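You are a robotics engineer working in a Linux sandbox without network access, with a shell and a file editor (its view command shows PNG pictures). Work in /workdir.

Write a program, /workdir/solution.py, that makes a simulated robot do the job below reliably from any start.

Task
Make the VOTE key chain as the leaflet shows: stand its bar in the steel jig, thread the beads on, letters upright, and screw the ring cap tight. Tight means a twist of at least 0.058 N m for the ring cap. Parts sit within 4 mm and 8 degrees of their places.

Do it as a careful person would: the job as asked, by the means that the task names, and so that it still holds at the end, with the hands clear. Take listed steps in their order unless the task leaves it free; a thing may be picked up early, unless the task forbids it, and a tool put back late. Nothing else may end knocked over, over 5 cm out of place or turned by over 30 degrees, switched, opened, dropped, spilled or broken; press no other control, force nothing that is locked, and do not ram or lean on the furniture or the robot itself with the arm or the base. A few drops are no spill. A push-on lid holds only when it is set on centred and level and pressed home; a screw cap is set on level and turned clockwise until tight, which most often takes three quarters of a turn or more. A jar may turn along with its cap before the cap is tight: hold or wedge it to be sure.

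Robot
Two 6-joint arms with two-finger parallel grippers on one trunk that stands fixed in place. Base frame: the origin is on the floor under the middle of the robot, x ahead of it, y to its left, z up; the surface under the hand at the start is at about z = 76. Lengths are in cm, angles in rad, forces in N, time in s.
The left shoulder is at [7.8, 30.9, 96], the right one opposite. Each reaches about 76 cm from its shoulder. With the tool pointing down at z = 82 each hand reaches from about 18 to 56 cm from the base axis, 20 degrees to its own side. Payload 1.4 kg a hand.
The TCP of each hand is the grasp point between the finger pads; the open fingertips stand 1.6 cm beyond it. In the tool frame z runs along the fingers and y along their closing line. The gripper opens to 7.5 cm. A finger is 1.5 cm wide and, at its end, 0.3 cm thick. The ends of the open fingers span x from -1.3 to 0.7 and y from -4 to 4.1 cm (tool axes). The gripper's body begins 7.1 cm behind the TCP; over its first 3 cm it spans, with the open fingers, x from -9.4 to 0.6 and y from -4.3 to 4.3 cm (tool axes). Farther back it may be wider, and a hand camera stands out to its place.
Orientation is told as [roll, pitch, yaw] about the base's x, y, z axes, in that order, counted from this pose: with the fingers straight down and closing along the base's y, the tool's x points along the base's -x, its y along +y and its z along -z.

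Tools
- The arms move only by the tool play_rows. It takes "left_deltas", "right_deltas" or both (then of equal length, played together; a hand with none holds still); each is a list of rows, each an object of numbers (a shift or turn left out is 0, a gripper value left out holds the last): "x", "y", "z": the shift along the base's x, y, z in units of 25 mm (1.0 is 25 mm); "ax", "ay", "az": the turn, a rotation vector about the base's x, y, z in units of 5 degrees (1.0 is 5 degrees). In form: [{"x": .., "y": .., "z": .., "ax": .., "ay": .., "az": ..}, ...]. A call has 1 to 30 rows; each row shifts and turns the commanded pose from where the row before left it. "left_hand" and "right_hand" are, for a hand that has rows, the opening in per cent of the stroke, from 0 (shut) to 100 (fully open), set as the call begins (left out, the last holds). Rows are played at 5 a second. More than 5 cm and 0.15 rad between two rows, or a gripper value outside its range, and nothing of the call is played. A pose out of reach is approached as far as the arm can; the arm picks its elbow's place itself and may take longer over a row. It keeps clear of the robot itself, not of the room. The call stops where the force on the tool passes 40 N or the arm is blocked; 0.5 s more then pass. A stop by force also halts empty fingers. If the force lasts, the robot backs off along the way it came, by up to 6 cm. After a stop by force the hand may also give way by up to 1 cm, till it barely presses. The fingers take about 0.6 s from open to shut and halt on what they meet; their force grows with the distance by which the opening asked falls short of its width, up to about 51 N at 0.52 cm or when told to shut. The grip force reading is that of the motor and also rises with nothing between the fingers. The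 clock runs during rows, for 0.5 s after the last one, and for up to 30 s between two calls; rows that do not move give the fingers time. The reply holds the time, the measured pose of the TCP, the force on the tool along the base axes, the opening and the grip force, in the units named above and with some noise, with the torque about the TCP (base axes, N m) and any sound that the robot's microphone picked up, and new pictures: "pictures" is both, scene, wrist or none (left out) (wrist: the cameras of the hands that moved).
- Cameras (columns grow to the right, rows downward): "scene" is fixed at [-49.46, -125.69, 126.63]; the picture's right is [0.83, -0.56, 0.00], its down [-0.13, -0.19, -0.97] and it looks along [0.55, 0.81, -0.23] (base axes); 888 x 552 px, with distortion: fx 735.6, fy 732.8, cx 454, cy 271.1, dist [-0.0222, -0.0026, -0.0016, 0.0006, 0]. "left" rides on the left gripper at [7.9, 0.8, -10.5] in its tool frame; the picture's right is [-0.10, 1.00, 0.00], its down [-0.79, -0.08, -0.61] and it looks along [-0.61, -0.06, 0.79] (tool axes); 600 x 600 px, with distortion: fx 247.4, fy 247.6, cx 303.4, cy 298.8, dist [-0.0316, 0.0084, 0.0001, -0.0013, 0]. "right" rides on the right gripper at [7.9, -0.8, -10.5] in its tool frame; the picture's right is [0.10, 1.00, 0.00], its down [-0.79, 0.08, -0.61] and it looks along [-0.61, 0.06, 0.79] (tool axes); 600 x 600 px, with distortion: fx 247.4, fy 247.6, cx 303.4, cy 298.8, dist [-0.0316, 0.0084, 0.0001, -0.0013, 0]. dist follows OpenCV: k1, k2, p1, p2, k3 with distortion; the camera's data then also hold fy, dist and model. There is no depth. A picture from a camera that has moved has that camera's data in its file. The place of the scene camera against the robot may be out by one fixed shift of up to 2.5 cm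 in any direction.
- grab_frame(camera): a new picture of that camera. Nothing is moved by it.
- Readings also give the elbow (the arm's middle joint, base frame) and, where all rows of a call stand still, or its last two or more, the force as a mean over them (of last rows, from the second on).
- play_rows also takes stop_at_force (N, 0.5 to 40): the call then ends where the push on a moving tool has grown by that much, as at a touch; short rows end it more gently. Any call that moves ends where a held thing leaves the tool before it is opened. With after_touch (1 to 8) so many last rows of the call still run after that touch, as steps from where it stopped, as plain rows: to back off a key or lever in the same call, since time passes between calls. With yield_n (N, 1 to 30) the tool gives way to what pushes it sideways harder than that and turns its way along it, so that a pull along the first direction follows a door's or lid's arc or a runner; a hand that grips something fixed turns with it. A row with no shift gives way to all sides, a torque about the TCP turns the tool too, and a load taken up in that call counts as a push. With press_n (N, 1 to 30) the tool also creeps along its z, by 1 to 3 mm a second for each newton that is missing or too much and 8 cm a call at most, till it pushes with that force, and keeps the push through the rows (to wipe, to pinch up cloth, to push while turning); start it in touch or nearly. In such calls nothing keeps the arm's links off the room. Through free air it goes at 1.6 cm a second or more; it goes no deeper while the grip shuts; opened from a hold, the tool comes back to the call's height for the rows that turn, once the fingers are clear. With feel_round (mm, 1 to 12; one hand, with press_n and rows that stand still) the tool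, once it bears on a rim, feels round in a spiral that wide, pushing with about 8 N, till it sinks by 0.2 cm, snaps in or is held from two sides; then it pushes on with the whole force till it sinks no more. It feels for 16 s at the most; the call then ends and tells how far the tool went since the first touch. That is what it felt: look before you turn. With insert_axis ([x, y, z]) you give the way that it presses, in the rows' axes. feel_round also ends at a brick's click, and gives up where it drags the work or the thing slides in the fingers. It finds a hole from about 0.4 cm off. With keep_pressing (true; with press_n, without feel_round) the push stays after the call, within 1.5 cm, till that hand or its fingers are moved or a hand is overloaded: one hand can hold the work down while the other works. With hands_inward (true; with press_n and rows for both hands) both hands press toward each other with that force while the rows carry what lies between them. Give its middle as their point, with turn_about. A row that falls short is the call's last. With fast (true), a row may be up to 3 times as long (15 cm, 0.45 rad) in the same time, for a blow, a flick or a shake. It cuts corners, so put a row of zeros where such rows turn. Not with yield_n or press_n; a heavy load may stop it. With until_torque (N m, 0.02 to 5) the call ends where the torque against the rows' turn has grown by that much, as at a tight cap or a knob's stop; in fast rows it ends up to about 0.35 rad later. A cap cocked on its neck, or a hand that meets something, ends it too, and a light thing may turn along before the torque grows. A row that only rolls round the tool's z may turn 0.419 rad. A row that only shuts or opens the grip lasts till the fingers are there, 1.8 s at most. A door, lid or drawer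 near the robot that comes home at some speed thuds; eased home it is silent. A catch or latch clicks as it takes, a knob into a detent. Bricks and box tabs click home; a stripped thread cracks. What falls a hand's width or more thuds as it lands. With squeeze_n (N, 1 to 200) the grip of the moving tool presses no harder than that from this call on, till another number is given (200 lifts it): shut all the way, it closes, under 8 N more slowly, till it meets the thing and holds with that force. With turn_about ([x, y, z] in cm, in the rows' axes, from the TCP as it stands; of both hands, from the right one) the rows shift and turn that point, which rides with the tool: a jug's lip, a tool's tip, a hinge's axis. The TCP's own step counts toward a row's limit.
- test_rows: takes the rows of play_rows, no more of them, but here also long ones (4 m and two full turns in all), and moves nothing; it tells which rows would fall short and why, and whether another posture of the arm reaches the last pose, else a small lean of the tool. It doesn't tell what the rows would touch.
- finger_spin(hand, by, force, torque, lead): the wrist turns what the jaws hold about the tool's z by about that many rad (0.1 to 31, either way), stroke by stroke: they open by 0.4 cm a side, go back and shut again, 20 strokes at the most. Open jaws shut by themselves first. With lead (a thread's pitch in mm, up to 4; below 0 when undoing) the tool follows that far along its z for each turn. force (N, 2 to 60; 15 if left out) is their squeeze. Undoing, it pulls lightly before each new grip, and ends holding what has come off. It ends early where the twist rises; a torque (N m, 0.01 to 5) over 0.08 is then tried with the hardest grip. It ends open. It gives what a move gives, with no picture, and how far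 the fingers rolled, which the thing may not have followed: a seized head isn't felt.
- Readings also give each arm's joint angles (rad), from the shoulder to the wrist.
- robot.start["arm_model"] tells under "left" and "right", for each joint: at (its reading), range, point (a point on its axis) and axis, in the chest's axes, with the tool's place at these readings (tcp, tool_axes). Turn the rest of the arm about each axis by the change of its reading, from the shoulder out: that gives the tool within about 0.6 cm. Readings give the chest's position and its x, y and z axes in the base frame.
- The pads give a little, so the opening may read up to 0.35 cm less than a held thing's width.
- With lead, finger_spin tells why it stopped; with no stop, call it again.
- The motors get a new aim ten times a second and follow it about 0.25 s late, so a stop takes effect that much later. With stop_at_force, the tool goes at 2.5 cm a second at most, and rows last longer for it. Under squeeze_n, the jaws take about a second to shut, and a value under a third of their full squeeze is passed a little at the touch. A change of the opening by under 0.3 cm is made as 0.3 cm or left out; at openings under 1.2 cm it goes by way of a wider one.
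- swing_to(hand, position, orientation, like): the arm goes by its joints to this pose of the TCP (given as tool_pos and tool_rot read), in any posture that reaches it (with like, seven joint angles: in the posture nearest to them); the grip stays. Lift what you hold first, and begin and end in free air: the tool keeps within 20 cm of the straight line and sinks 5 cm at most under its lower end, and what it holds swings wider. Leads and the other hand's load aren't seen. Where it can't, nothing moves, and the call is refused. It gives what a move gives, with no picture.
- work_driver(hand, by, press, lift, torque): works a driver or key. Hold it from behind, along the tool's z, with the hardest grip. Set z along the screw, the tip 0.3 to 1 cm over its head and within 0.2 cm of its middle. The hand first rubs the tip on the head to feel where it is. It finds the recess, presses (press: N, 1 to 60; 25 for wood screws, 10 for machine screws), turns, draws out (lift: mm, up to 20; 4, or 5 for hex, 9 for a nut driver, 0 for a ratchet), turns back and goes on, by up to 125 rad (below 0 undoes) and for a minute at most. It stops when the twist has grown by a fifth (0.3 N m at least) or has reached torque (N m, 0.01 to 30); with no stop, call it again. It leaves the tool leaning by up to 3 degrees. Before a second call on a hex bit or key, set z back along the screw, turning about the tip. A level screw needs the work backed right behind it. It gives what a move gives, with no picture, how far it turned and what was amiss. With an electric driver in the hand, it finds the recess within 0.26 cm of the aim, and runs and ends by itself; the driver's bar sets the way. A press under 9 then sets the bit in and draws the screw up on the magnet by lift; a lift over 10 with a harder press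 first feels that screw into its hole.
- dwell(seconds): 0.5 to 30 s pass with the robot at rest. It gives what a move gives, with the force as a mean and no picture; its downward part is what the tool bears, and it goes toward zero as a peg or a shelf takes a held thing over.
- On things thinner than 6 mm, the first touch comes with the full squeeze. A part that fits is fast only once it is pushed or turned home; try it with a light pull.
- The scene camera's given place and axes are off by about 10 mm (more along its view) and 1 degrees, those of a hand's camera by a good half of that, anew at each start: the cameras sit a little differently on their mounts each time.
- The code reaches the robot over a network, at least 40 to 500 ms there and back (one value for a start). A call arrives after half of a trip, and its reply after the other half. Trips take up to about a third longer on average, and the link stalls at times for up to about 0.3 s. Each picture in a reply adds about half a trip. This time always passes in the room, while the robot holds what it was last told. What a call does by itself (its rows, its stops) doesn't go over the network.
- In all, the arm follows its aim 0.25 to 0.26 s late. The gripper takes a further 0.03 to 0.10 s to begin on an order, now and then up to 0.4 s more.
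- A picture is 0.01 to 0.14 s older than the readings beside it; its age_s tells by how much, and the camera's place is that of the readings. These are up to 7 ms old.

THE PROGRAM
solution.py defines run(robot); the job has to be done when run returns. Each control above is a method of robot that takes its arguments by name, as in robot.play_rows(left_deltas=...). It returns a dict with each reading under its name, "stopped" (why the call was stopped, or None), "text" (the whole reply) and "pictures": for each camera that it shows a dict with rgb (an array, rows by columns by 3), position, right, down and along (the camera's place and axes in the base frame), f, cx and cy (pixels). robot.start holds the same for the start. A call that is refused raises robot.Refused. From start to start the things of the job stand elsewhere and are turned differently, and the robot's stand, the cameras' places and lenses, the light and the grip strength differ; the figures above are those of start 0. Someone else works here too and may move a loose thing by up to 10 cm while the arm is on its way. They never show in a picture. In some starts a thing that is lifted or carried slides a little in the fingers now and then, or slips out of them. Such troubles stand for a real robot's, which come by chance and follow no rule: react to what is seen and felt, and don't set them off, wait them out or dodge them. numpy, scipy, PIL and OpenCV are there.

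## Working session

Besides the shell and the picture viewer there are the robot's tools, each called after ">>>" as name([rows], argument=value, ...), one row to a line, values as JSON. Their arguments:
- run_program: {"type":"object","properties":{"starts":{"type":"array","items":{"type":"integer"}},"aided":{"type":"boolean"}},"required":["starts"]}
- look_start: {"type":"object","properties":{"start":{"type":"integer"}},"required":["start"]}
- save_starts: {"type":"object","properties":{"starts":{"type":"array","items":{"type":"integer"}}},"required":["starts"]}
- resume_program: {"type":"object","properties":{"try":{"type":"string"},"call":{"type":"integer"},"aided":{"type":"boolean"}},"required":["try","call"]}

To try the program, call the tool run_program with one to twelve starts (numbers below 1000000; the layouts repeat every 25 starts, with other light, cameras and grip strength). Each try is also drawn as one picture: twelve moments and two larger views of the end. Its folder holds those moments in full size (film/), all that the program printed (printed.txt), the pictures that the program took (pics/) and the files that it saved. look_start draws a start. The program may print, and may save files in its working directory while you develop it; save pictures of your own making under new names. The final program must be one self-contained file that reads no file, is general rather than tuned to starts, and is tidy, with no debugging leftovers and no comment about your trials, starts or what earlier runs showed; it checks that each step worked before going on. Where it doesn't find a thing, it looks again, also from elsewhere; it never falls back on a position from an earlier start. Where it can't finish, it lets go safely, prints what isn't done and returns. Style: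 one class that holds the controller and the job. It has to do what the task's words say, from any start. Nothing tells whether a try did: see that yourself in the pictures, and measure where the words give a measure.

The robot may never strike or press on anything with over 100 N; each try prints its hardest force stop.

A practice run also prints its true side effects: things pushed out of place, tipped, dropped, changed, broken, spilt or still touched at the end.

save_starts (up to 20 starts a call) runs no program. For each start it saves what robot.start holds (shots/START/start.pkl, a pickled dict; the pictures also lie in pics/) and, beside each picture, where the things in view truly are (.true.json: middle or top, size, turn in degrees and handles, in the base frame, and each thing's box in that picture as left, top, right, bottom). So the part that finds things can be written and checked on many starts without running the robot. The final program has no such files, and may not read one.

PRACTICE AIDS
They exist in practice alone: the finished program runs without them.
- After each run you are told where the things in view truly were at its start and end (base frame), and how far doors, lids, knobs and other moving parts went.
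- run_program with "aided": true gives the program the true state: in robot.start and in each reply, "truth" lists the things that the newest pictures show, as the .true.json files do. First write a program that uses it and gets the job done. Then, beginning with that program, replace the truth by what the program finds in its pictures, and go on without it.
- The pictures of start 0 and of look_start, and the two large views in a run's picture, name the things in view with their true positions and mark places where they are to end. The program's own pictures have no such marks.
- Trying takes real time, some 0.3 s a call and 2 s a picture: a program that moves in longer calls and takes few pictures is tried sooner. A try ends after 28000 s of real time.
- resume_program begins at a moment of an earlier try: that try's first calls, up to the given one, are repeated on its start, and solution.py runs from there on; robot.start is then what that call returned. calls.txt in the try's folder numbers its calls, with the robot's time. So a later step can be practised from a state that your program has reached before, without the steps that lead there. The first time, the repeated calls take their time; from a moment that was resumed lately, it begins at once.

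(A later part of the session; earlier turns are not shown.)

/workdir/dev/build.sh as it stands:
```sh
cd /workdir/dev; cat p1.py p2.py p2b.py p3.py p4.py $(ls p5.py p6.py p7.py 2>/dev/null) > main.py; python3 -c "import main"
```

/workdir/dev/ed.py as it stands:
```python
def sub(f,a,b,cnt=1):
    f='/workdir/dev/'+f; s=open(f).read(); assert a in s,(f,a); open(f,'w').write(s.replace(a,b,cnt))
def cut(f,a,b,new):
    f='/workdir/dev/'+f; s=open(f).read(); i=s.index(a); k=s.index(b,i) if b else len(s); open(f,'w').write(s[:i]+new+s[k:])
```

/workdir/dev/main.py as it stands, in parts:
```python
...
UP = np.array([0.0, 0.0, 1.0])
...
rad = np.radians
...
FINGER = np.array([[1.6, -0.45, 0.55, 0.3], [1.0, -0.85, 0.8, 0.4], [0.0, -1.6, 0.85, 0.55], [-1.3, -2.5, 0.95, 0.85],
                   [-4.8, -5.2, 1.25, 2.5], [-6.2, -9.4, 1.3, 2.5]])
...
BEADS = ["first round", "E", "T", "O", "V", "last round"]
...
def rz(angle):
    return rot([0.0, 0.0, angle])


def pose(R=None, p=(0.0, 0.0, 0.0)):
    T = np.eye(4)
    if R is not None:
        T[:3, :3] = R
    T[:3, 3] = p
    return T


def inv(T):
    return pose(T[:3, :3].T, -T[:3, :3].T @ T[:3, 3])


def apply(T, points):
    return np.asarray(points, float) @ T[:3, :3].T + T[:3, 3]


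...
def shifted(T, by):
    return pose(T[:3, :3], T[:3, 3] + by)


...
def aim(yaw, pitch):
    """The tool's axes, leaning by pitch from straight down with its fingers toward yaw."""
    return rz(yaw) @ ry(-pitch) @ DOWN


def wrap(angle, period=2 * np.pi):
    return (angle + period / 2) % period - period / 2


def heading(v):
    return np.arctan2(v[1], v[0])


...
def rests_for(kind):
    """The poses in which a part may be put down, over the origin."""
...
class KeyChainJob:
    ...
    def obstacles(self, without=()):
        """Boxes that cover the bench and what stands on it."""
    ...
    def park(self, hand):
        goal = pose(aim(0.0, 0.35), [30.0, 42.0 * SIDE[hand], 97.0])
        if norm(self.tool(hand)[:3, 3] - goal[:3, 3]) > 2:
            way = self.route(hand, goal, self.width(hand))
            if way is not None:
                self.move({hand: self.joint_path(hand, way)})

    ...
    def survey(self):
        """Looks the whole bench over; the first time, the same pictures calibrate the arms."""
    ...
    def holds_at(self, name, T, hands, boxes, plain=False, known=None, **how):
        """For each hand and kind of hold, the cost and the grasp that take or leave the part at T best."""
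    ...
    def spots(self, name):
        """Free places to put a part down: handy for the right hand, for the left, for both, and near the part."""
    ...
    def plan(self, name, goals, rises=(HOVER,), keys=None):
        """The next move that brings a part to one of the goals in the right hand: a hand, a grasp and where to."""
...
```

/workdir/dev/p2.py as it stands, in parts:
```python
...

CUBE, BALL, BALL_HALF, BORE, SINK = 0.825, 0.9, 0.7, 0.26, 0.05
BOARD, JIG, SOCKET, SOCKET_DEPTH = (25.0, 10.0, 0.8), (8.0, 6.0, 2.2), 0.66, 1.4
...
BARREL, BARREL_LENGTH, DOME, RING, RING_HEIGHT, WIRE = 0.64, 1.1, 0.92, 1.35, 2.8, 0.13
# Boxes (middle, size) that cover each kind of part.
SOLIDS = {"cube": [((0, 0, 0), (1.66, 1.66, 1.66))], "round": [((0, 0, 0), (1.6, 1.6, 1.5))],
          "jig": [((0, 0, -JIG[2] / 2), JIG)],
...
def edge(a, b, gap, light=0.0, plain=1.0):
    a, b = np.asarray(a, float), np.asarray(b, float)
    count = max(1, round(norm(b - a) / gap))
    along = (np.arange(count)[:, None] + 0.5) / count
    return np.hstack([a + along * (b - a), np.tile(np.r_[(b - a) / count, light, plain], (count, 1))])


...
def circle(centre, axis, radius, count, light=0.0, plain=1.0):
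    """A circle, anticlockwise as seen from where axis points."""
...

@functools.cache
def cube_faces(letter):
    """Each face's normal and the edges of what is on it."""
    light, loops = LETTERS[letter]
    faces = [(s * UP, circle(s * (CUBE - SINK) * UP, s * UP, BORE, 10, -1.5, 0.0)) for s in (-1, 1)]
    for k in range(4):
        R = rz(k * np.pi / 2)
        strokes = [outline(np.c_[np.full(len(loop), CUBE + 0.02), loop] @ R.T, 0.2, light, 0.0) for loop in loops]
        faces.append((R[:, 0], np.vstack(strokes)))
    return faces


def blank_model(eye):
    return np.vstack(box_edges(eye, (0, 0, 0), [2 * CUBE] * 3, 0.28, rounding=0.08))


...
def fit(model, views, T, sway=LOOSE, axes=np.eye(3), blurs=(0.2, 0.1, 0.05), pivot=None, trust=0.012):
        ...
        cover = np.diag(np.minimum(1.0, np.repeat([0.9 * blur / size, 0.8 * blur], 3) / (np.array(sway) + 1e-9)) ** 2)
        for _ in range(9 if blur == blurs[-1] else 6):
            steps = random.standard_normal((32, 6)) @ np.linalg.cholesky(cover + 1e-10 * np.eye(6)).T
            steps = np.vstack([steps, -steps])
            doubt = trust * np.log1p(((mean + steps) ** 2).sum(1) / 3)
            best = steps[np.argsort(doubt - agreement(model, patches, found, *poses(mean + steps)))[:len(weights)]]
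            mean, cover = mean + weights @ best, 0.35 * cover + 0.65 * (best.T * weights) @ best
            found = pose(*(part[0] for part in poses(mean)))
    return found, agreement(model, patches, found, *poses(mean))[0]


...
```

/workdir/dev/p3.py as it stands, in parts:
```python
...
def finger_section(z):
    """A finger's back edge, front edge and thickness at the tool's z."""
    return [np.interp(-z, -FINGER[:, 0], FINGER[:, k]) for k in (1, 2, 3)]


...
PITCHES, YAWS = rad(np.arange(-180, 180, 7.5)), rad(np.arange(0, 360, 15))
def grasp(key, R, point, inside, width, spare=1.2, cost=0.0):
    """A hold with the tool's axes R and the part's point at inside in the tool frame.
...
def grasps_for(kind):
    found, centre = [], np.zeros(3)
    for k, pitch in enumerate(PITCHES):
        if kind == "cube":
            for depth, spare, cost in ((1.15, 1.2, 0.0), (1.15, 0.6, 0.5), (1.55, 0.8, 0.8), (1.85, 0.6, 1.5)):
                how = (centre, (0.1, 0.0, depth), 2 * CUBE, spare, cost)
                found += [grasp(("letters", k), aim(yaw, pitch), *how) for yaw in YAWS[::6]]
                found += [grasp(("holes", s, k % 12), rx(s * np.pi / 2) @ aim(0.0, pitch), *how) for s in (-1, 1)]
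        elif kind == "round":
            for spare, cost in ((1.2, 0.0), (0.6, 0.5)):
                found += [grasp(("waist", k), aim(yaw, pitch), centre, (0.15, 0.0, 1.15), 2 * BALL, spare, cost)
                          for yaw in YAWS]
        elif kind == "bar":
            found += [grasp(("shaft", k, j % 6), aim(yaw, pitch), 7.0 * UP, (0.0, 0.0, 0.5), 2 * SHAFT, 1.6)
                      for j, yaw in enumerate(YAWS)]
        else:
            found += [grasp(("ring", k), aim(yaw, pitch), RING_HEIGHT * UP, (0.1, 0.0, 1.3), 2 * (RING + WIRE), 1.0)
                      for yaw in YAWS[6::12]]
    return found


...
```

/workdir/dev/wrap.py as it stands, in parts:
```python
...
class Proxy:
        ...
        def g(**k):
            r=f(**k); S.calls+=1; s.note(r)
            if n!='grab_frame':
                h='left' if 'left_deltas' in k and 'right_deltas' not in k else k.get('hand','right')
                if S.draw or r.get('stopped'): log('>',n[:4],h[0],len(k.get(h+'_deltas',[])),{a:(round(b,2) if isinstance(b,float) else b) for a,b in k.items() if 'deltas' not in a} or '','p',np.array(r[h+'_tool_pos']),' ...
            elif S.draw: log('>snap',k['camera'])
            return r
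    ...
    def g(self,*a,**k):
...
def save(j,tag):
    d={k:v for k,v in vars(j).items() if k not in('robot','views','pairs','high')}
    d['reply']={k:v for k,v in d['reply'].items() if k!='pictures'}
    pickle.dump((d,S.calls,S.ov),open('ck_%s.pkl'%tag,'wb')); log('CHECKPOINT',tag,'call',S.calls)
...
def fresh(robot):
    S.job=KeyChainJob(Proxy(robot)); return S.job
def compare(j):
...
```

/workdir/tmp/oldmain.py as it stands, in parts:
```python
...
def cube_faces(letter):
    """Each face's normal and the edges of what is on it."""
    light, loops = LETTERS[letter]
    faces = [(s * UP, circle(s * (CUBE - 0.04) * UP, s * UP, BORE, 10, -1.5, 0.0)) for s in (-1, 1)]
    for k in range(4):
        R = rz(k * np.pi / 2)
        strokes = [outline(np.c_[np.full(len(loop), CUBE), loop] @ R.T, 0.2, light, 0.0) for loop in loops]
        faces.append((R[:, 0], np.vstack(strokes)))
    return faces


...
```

View /workdir/runs/011_start0/film.png

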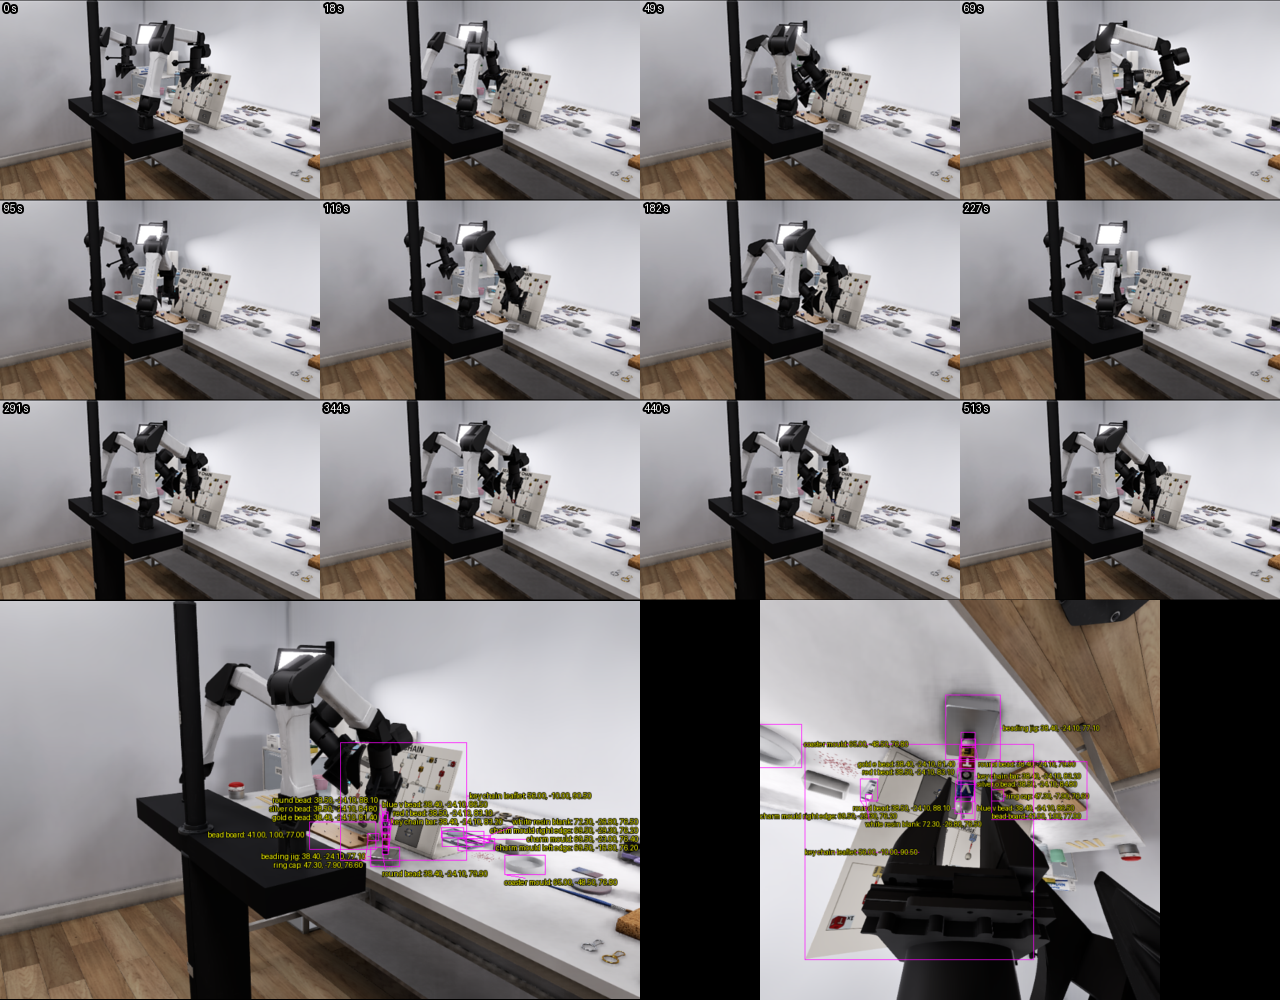

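```bash
cd /workdir/dev; python3 - <<'EOF'
from ed import *
sub('p2.py',"CUBE, BALL, BALL_HALF, BORE, SINK = 0.825, 0.9, 0.7, 0.26, 0.05","CUBE, BALL, BALL_HALF, BORE, SINK = 0.85, 0.9, 0.7, 0.26, 0.06")
sub('p2.py',"(1.66, 1.66, 1.66)","(1.7, 1.7, 1.7)")
sub('p2.py',"np.full(len(loop), CUBE + 0.02)","np.full(len(loop), CUBE)")
sub('p2.py',"0.28, rounding=0.08","0.28, rounding=0.13")
cut('p3.py','''        else:
            found += [grasp(("ring", k)''',"    return found\n",'''        else:
            for depth, cost in ((1.0, 0.0), (1.3, 0.7)):
                found += [grasp(("ring", k), aim(yaw, pitch), RING_HEIGHT * UP, (0.1, 0.0, depth), 2 * (RING + WIRE), 1.0, cost)
                          for yaw in YAWS[6::12]]
            for spare, cost in ((1.2, 0.0), (0.7, 0.5)):
                barrel = [grasp(("barrel", k, j % 12), aim(yaw, pitch), 0.6 * UP, (0.1, 0.0, 1.2), 2 * BARREL, spare, cost)
                          for j, yaw in enumerate(YAWS) if rad(50) < abs(pitch) < rad(130)]
                found += filter(clears_ring, barrel)
            if abs(pitch) < rad(31):
                found += [grasp(("flat", k), aim(yaw, pitch), RING_HEIGHT * UP, (0.0, 0.0, 0.8), 2 * WIRE, 1.6)
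                          for yaw in YAWS[::12]]
''')
sub('p3.py',"@functools.cache\ndef grasps_for",'''def clears_ring(option):
    """Whether fingers that hold the cap like this keep off its ring."""
    x, y, z = apply(inv(option.T), circle(RING_HEIGHT * UP, (0, 1, 0), RING, 40)[:, :3]).T
    back, front, _ = finger_section(z)
    return np.max([back - x, x - front, z - FINGER[0, 0], option.width / 2 - np.abs(y)], axis=0).min() > WIRE + 0.08


@functools.cache
def grasps_for''')
EOF
bash build.sh; cat > offplan.py <<'EOF'
from wrap import *
import wrap
wrap.log=lambda *a:None
def load(path):
    j=KeyChainJob.__new__(KeyChainJob); d,_,_=pickle.load(open(path,'rb')); vars(j).update(d); return j
def pit(T): return 'yaw%.0f pitch%.0f roll%.0f'%(np.degrees(heading(np.cross(T[:3,1],UP))),np.degrees(np.arctan2(-T[2,0],-T[2,2])),np.degrees(np.arcsin(T[2,1])))
def chain(j,name,goals,**how):
    out=[]
    for k in range(5):
        t=time.time()
        try: s=j.plan(name,goals,**how)
        except RuntimeError as e: out.append('FAIL'); break
        out.append('%s %s c%.1f %s -> %s %s (%.1fs)'%(s.hand[0],s.grasp.key,s.grasp.cost,pit(j.parts[name]@s.grasp.T),s.to[:2,3].round(0),pit(s.to@s.grasp.T),time.time()-t))
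        j.parts[name]=s.to
        if s.final: break
    return out
if __name__=='__main__':
    from collections import Counter
    print(Counter((g.key[0],g.key[1]*7.5-180) for g in grasps_for('cap') if g.key[0]=='barrel' and not g.cost))
    for s in (0,1,2,7):
        j=load('/workdir/runs/011_start%d/ck_bar.pkl'%s)
        goals=[j.parts['bar']@pose(rz(y),13.2*UP) for y in YAWS[:12]]
        print(s,j.parts['cap'][:3,3],j.parts['cap'][:3,2]); print('\n'.join(chain(j,'cap',goals,rises=(1.5,-1.0),keys=('flat',))))
EOF
python3 offplan.py
```

```text
Counter({('barrel', -127.5): 24, ('barrel', -120.0): 24, ('barrel', -112.5): 24, ('barrel', -105.0): 24, ('barrel', -97.5): 24, ('barrel', -90.0): 24, ('barrel', -82.5): 24, ('barrel', 112.5): 24, ('barrel', 120.0): 22, ('barrel', 127.5): 22, ('barrel', 105.0): 16, ('barrel', -75.0): 10, ('barrel', -67.5): 6, ('barrel', -60.0): 6, ('barrel', -52.5): 6, ('barrel', 52.5): 6, ('barrel', 60.0): 6, ('barrel', 67.5): 6, ('barrel', 75.0): 6, ('barrel', 82.5): 6, ('barrel', 90.0): 6, ('barrel', 97.5): 6})
0 [46.87 -5.02 76.68] [-0.21 -0.98 -0.03]
FAIL
1 [39.09 10.51 76.83] [ 0.57  0.82 -0.02]
FAIL
2 [51.17 -9.92 77.87] [-0.81 -0.49 -0.32]
FAIL
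7 [37.07  0.92 76.83] [-0. -0.  1.]
r ('flat', 27) c0.0 yaw90 pitch23 roll-0 -> [40. -8.] yaw26 pitch22 roll0 (1.1s)
```

```bash
cd /workdir/dev; cat > /tmp/t.py <<'EOF'
import sys; sys.path.insert(0,'/workdir/dev')
from offplan import *
for s in (0,1,2):
    j=load('/workdir/runs/011_start%d/ck_bar.pkl'%s)
    T=j.parts['cap']; print(s,T[:3,3],T[:3,:3].T,'leaflet',j.leaflet[:3,3],'edge',j.edge[:3,3],heading(j.edge[:3,0]))
    boxes=j.obstacles(['cap'])
    h=j.holds_at('cap',T,HANDS,boxes)
    for k,(c,o) in sorted(h.items(),key=lambda x:x[1][0])[:6]: print('  ',k,round(c,1),pit(T@o.T))
    for sp in j.spots('cap'):
        ly,st=set(),set()
        for R in rests_for('cap'):
            h=j.holds_at('cap',shifted(R,sp),['right'],boxes,True)
            (st if R[2,2]>.9 else ly).update((k[1][0],k[1][1]*7.5-180) for k in h)
        f=lambda S:{n:[p for m,p in sorted(S) if m==n] for n in ('ring','barrel')}
        print(' spot',sp,'\n   lying',f(ly),'\n   stand',f(st))
EOF
python3 /tmp/t.py
```

```text
0 [46.87 -5.02 76.68] [[ 0.92 -0.19 -0.35]
 [ 0.34 -0.1   0.94]
 [-0.21 -0.98 -0.03]] leaflet [48.08 -9.09 76.  ] edge [29.99  0.   76.  ] 0.017749615056497612
 spot [41. 24. 76.] 
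   lying {'ring': [], 'barrel': []} 
   stand {'ring': [45.0, 52.5, 60.0], 'barrel': [67.5]}
 spot [ 41. -34.  76.] 
   lying {'ring': [], 'barrel': [-127.5, -120.0, -112.5, -105.0, -97.5, -90.0, -82.5, 105.0, 112.5, 120.0]} 
   stand {'ring': [-45.0, -37.5, -30.0, -22.5, -15.0, -7.5, 0.0, 7.5, 15.0, 22.5, 30.0, 37.5, 45.0, 52.5, 60.0, 67.5], 'barrel': [67.5]}
 spot [39.92 -1.23 76.8 ] 
   lying {'ring': [], 'barrel': [-127.5, -120.0, -112.5, -105.0, -97.5, -90.0, -82.5, 105.0, 112.5, 120.0]} 
   stand {'ring': [-52.5, -45.0, -37.5, -30.0, -22.5, -15.0, -7.5, 0.0, 7.5, 15.0, 22.5, 30.0, 37.5, 45.0, 52.5, 60.0, 67.5, 75.0], 'barrel': [67.5]}
1 [39.09 10.51 76.83] [[-0.76  0.51 -0.4 ]
 [-0.32  0.24  0.92]
 [ 0.57  0.82 -0.02]] leaflet [54.15 -2.14 76.  ] edge [36.56  0.   76.  ] -0.025204745326941728
   ('right', ('barrel', 40, 8)) 0.8 yaw55 pitch29 roll6
   ('right', ('barrel', 39, 8)) 0.8 yaw55 pitch21 roll6
   ('left', ('barrel', 39, 8)) 0.8 yaw55 pitch21 roll6
   ('right', ('barrel', 39, 7)) 0.9 yaw56 pitch21 roll-9
   ('right', ('barrel', 41, 8)) 0.9 yaw55 pitch36 roll6
   ('left', ('barrel', 40, 8)) 0.9 yaw55 pitch29 roll6
 spot [42. 28. 76.] 
   lying {'ring': [], 'barrel': []} 
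   stand {'ring': [52.5, 60.0, 67.5, 75.0], 'barrel': [67.5]}
 spot [ 41. -26.  76.] 
   lying {'ring': [], 'barrel': [-127.5, -120.0, -112.5, -105.0, -97.5, -90.0, -82.5, 105.0, 112.5, 120.0]} 
   stand {'ring': [-45.0, -37.5, -30.0, -22.5, -15.0, -7.5, 0.0, 7.5, 15.0, 22.5, 30.0, 37.5, 45.0, 52.5, 60.0, 67.5, 75.0], 'barrel': [67.5]}
 spot [ 41. -18.  76.] 
   lying {'ring': [], 'barrel': [-127.5, -120.0, -112.5, -105.0, -97.5, -90.0, -82.5, 105.0, 112.5, 120.0]} 
   stand {'ring': [-52.5, -45.0, -37.5, -30.0, -22.5, -15.0, -7.5, 0.0, 7.5, 15.0, 22.5, 30.0, 37.5, 45.0, 52.5, 60.0, 67.5, 75.0], 'barrel': [67.5]}
2 [51.17 -9.92 77.87] [[ 0.59 -0.68 -0.44]
 [-0.   -0.54  0.84]
 [-0.81 -0.49 -0.32]] leaflet [59.74 -9.49 76.  ] edge [41.46  0.   76.  ] 0.012499349019361679
   ('right', ('barrel', 13, 8)) 0.9 yaw30 pitch26 roll-2
   ('right', ('barrel', 12, 8)) 1.0 yaw30 pitch19 roll-2
   ('right', ('barrel', 11, 8)) 1.0 yaw30 pitch11 roll-2
   ('right', ('barrel', 12, 7)) 1.2 yaw35 pitch19 roll12
   ('right', ('barrel', 11, 7)) 1.3 yaw35 pitch12 roll12
   ('right', ('barrel', 10, 8)) 1.7 yaw30 pitch4 roll-2
 spot [46. 19. 76.] 
   lying {'ring': [], 'barrel': []} 
   stand {'ring': [37.5, 45.0, 52.5, 60.0, 67.5, 75.0], 'barrel': [67.5]}
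 spot [ 47. -29.  76.] 
   lying {'ring': [], 'barrel': [-127.5, -120.0, -112.5, -105.0, -97.5, -90.0, -82.5, 105.0, 112.5, 120.0]} 
   stand {'ring': [-45.0, -37.5, -30.0, -22.5, -15.0, -7.5, 0.0, 7.5, 15.0, 22.5, 30.0, 37.5, 45.0, 52.5, 60.0, 67.5, 75.0], 'barrel': [67.5]}
 spot [ 47. -28.  76.] 
   lying {'ring': [], 'barrel': [-127.5, -120.0, -112.5, -105.0, -97.5, -90.0, -82.5, 105.0, 112.5, 120.0]} 
   stand {'ring': [-45.0, -37.5, -30.0, -22.5, -15.0, -7.5, 0.0, 7.5, 15.0, 22.5, 30.0, 37.5, 45.0, 52.5, 60.0, 67.5, 75.0], 'barrel': [67.5]}
```

```bash
cd /workdir
cat > solution.py <<'EOF'
import sys; sys.path.insert(0,'/workdir/dev')
from wrap import *
@guarded
def run(robot):
    j=fresh(robot)
    j.survey(); print(compare(j)); print('missing',[n for n in BEADS+['bar','cap'] if n not in j.parts])
    j.park('left')
    save(j,'survey')
    pickle.dump([dict(vars(v),features=None,rgb=cv2.imencode('.png',v.rgb)[1],clear=cv2.imencode('.png',v.clear)[1]) for v in j.views],open('views.pkl','wb'))
EOF
```

```text
(no output)
```

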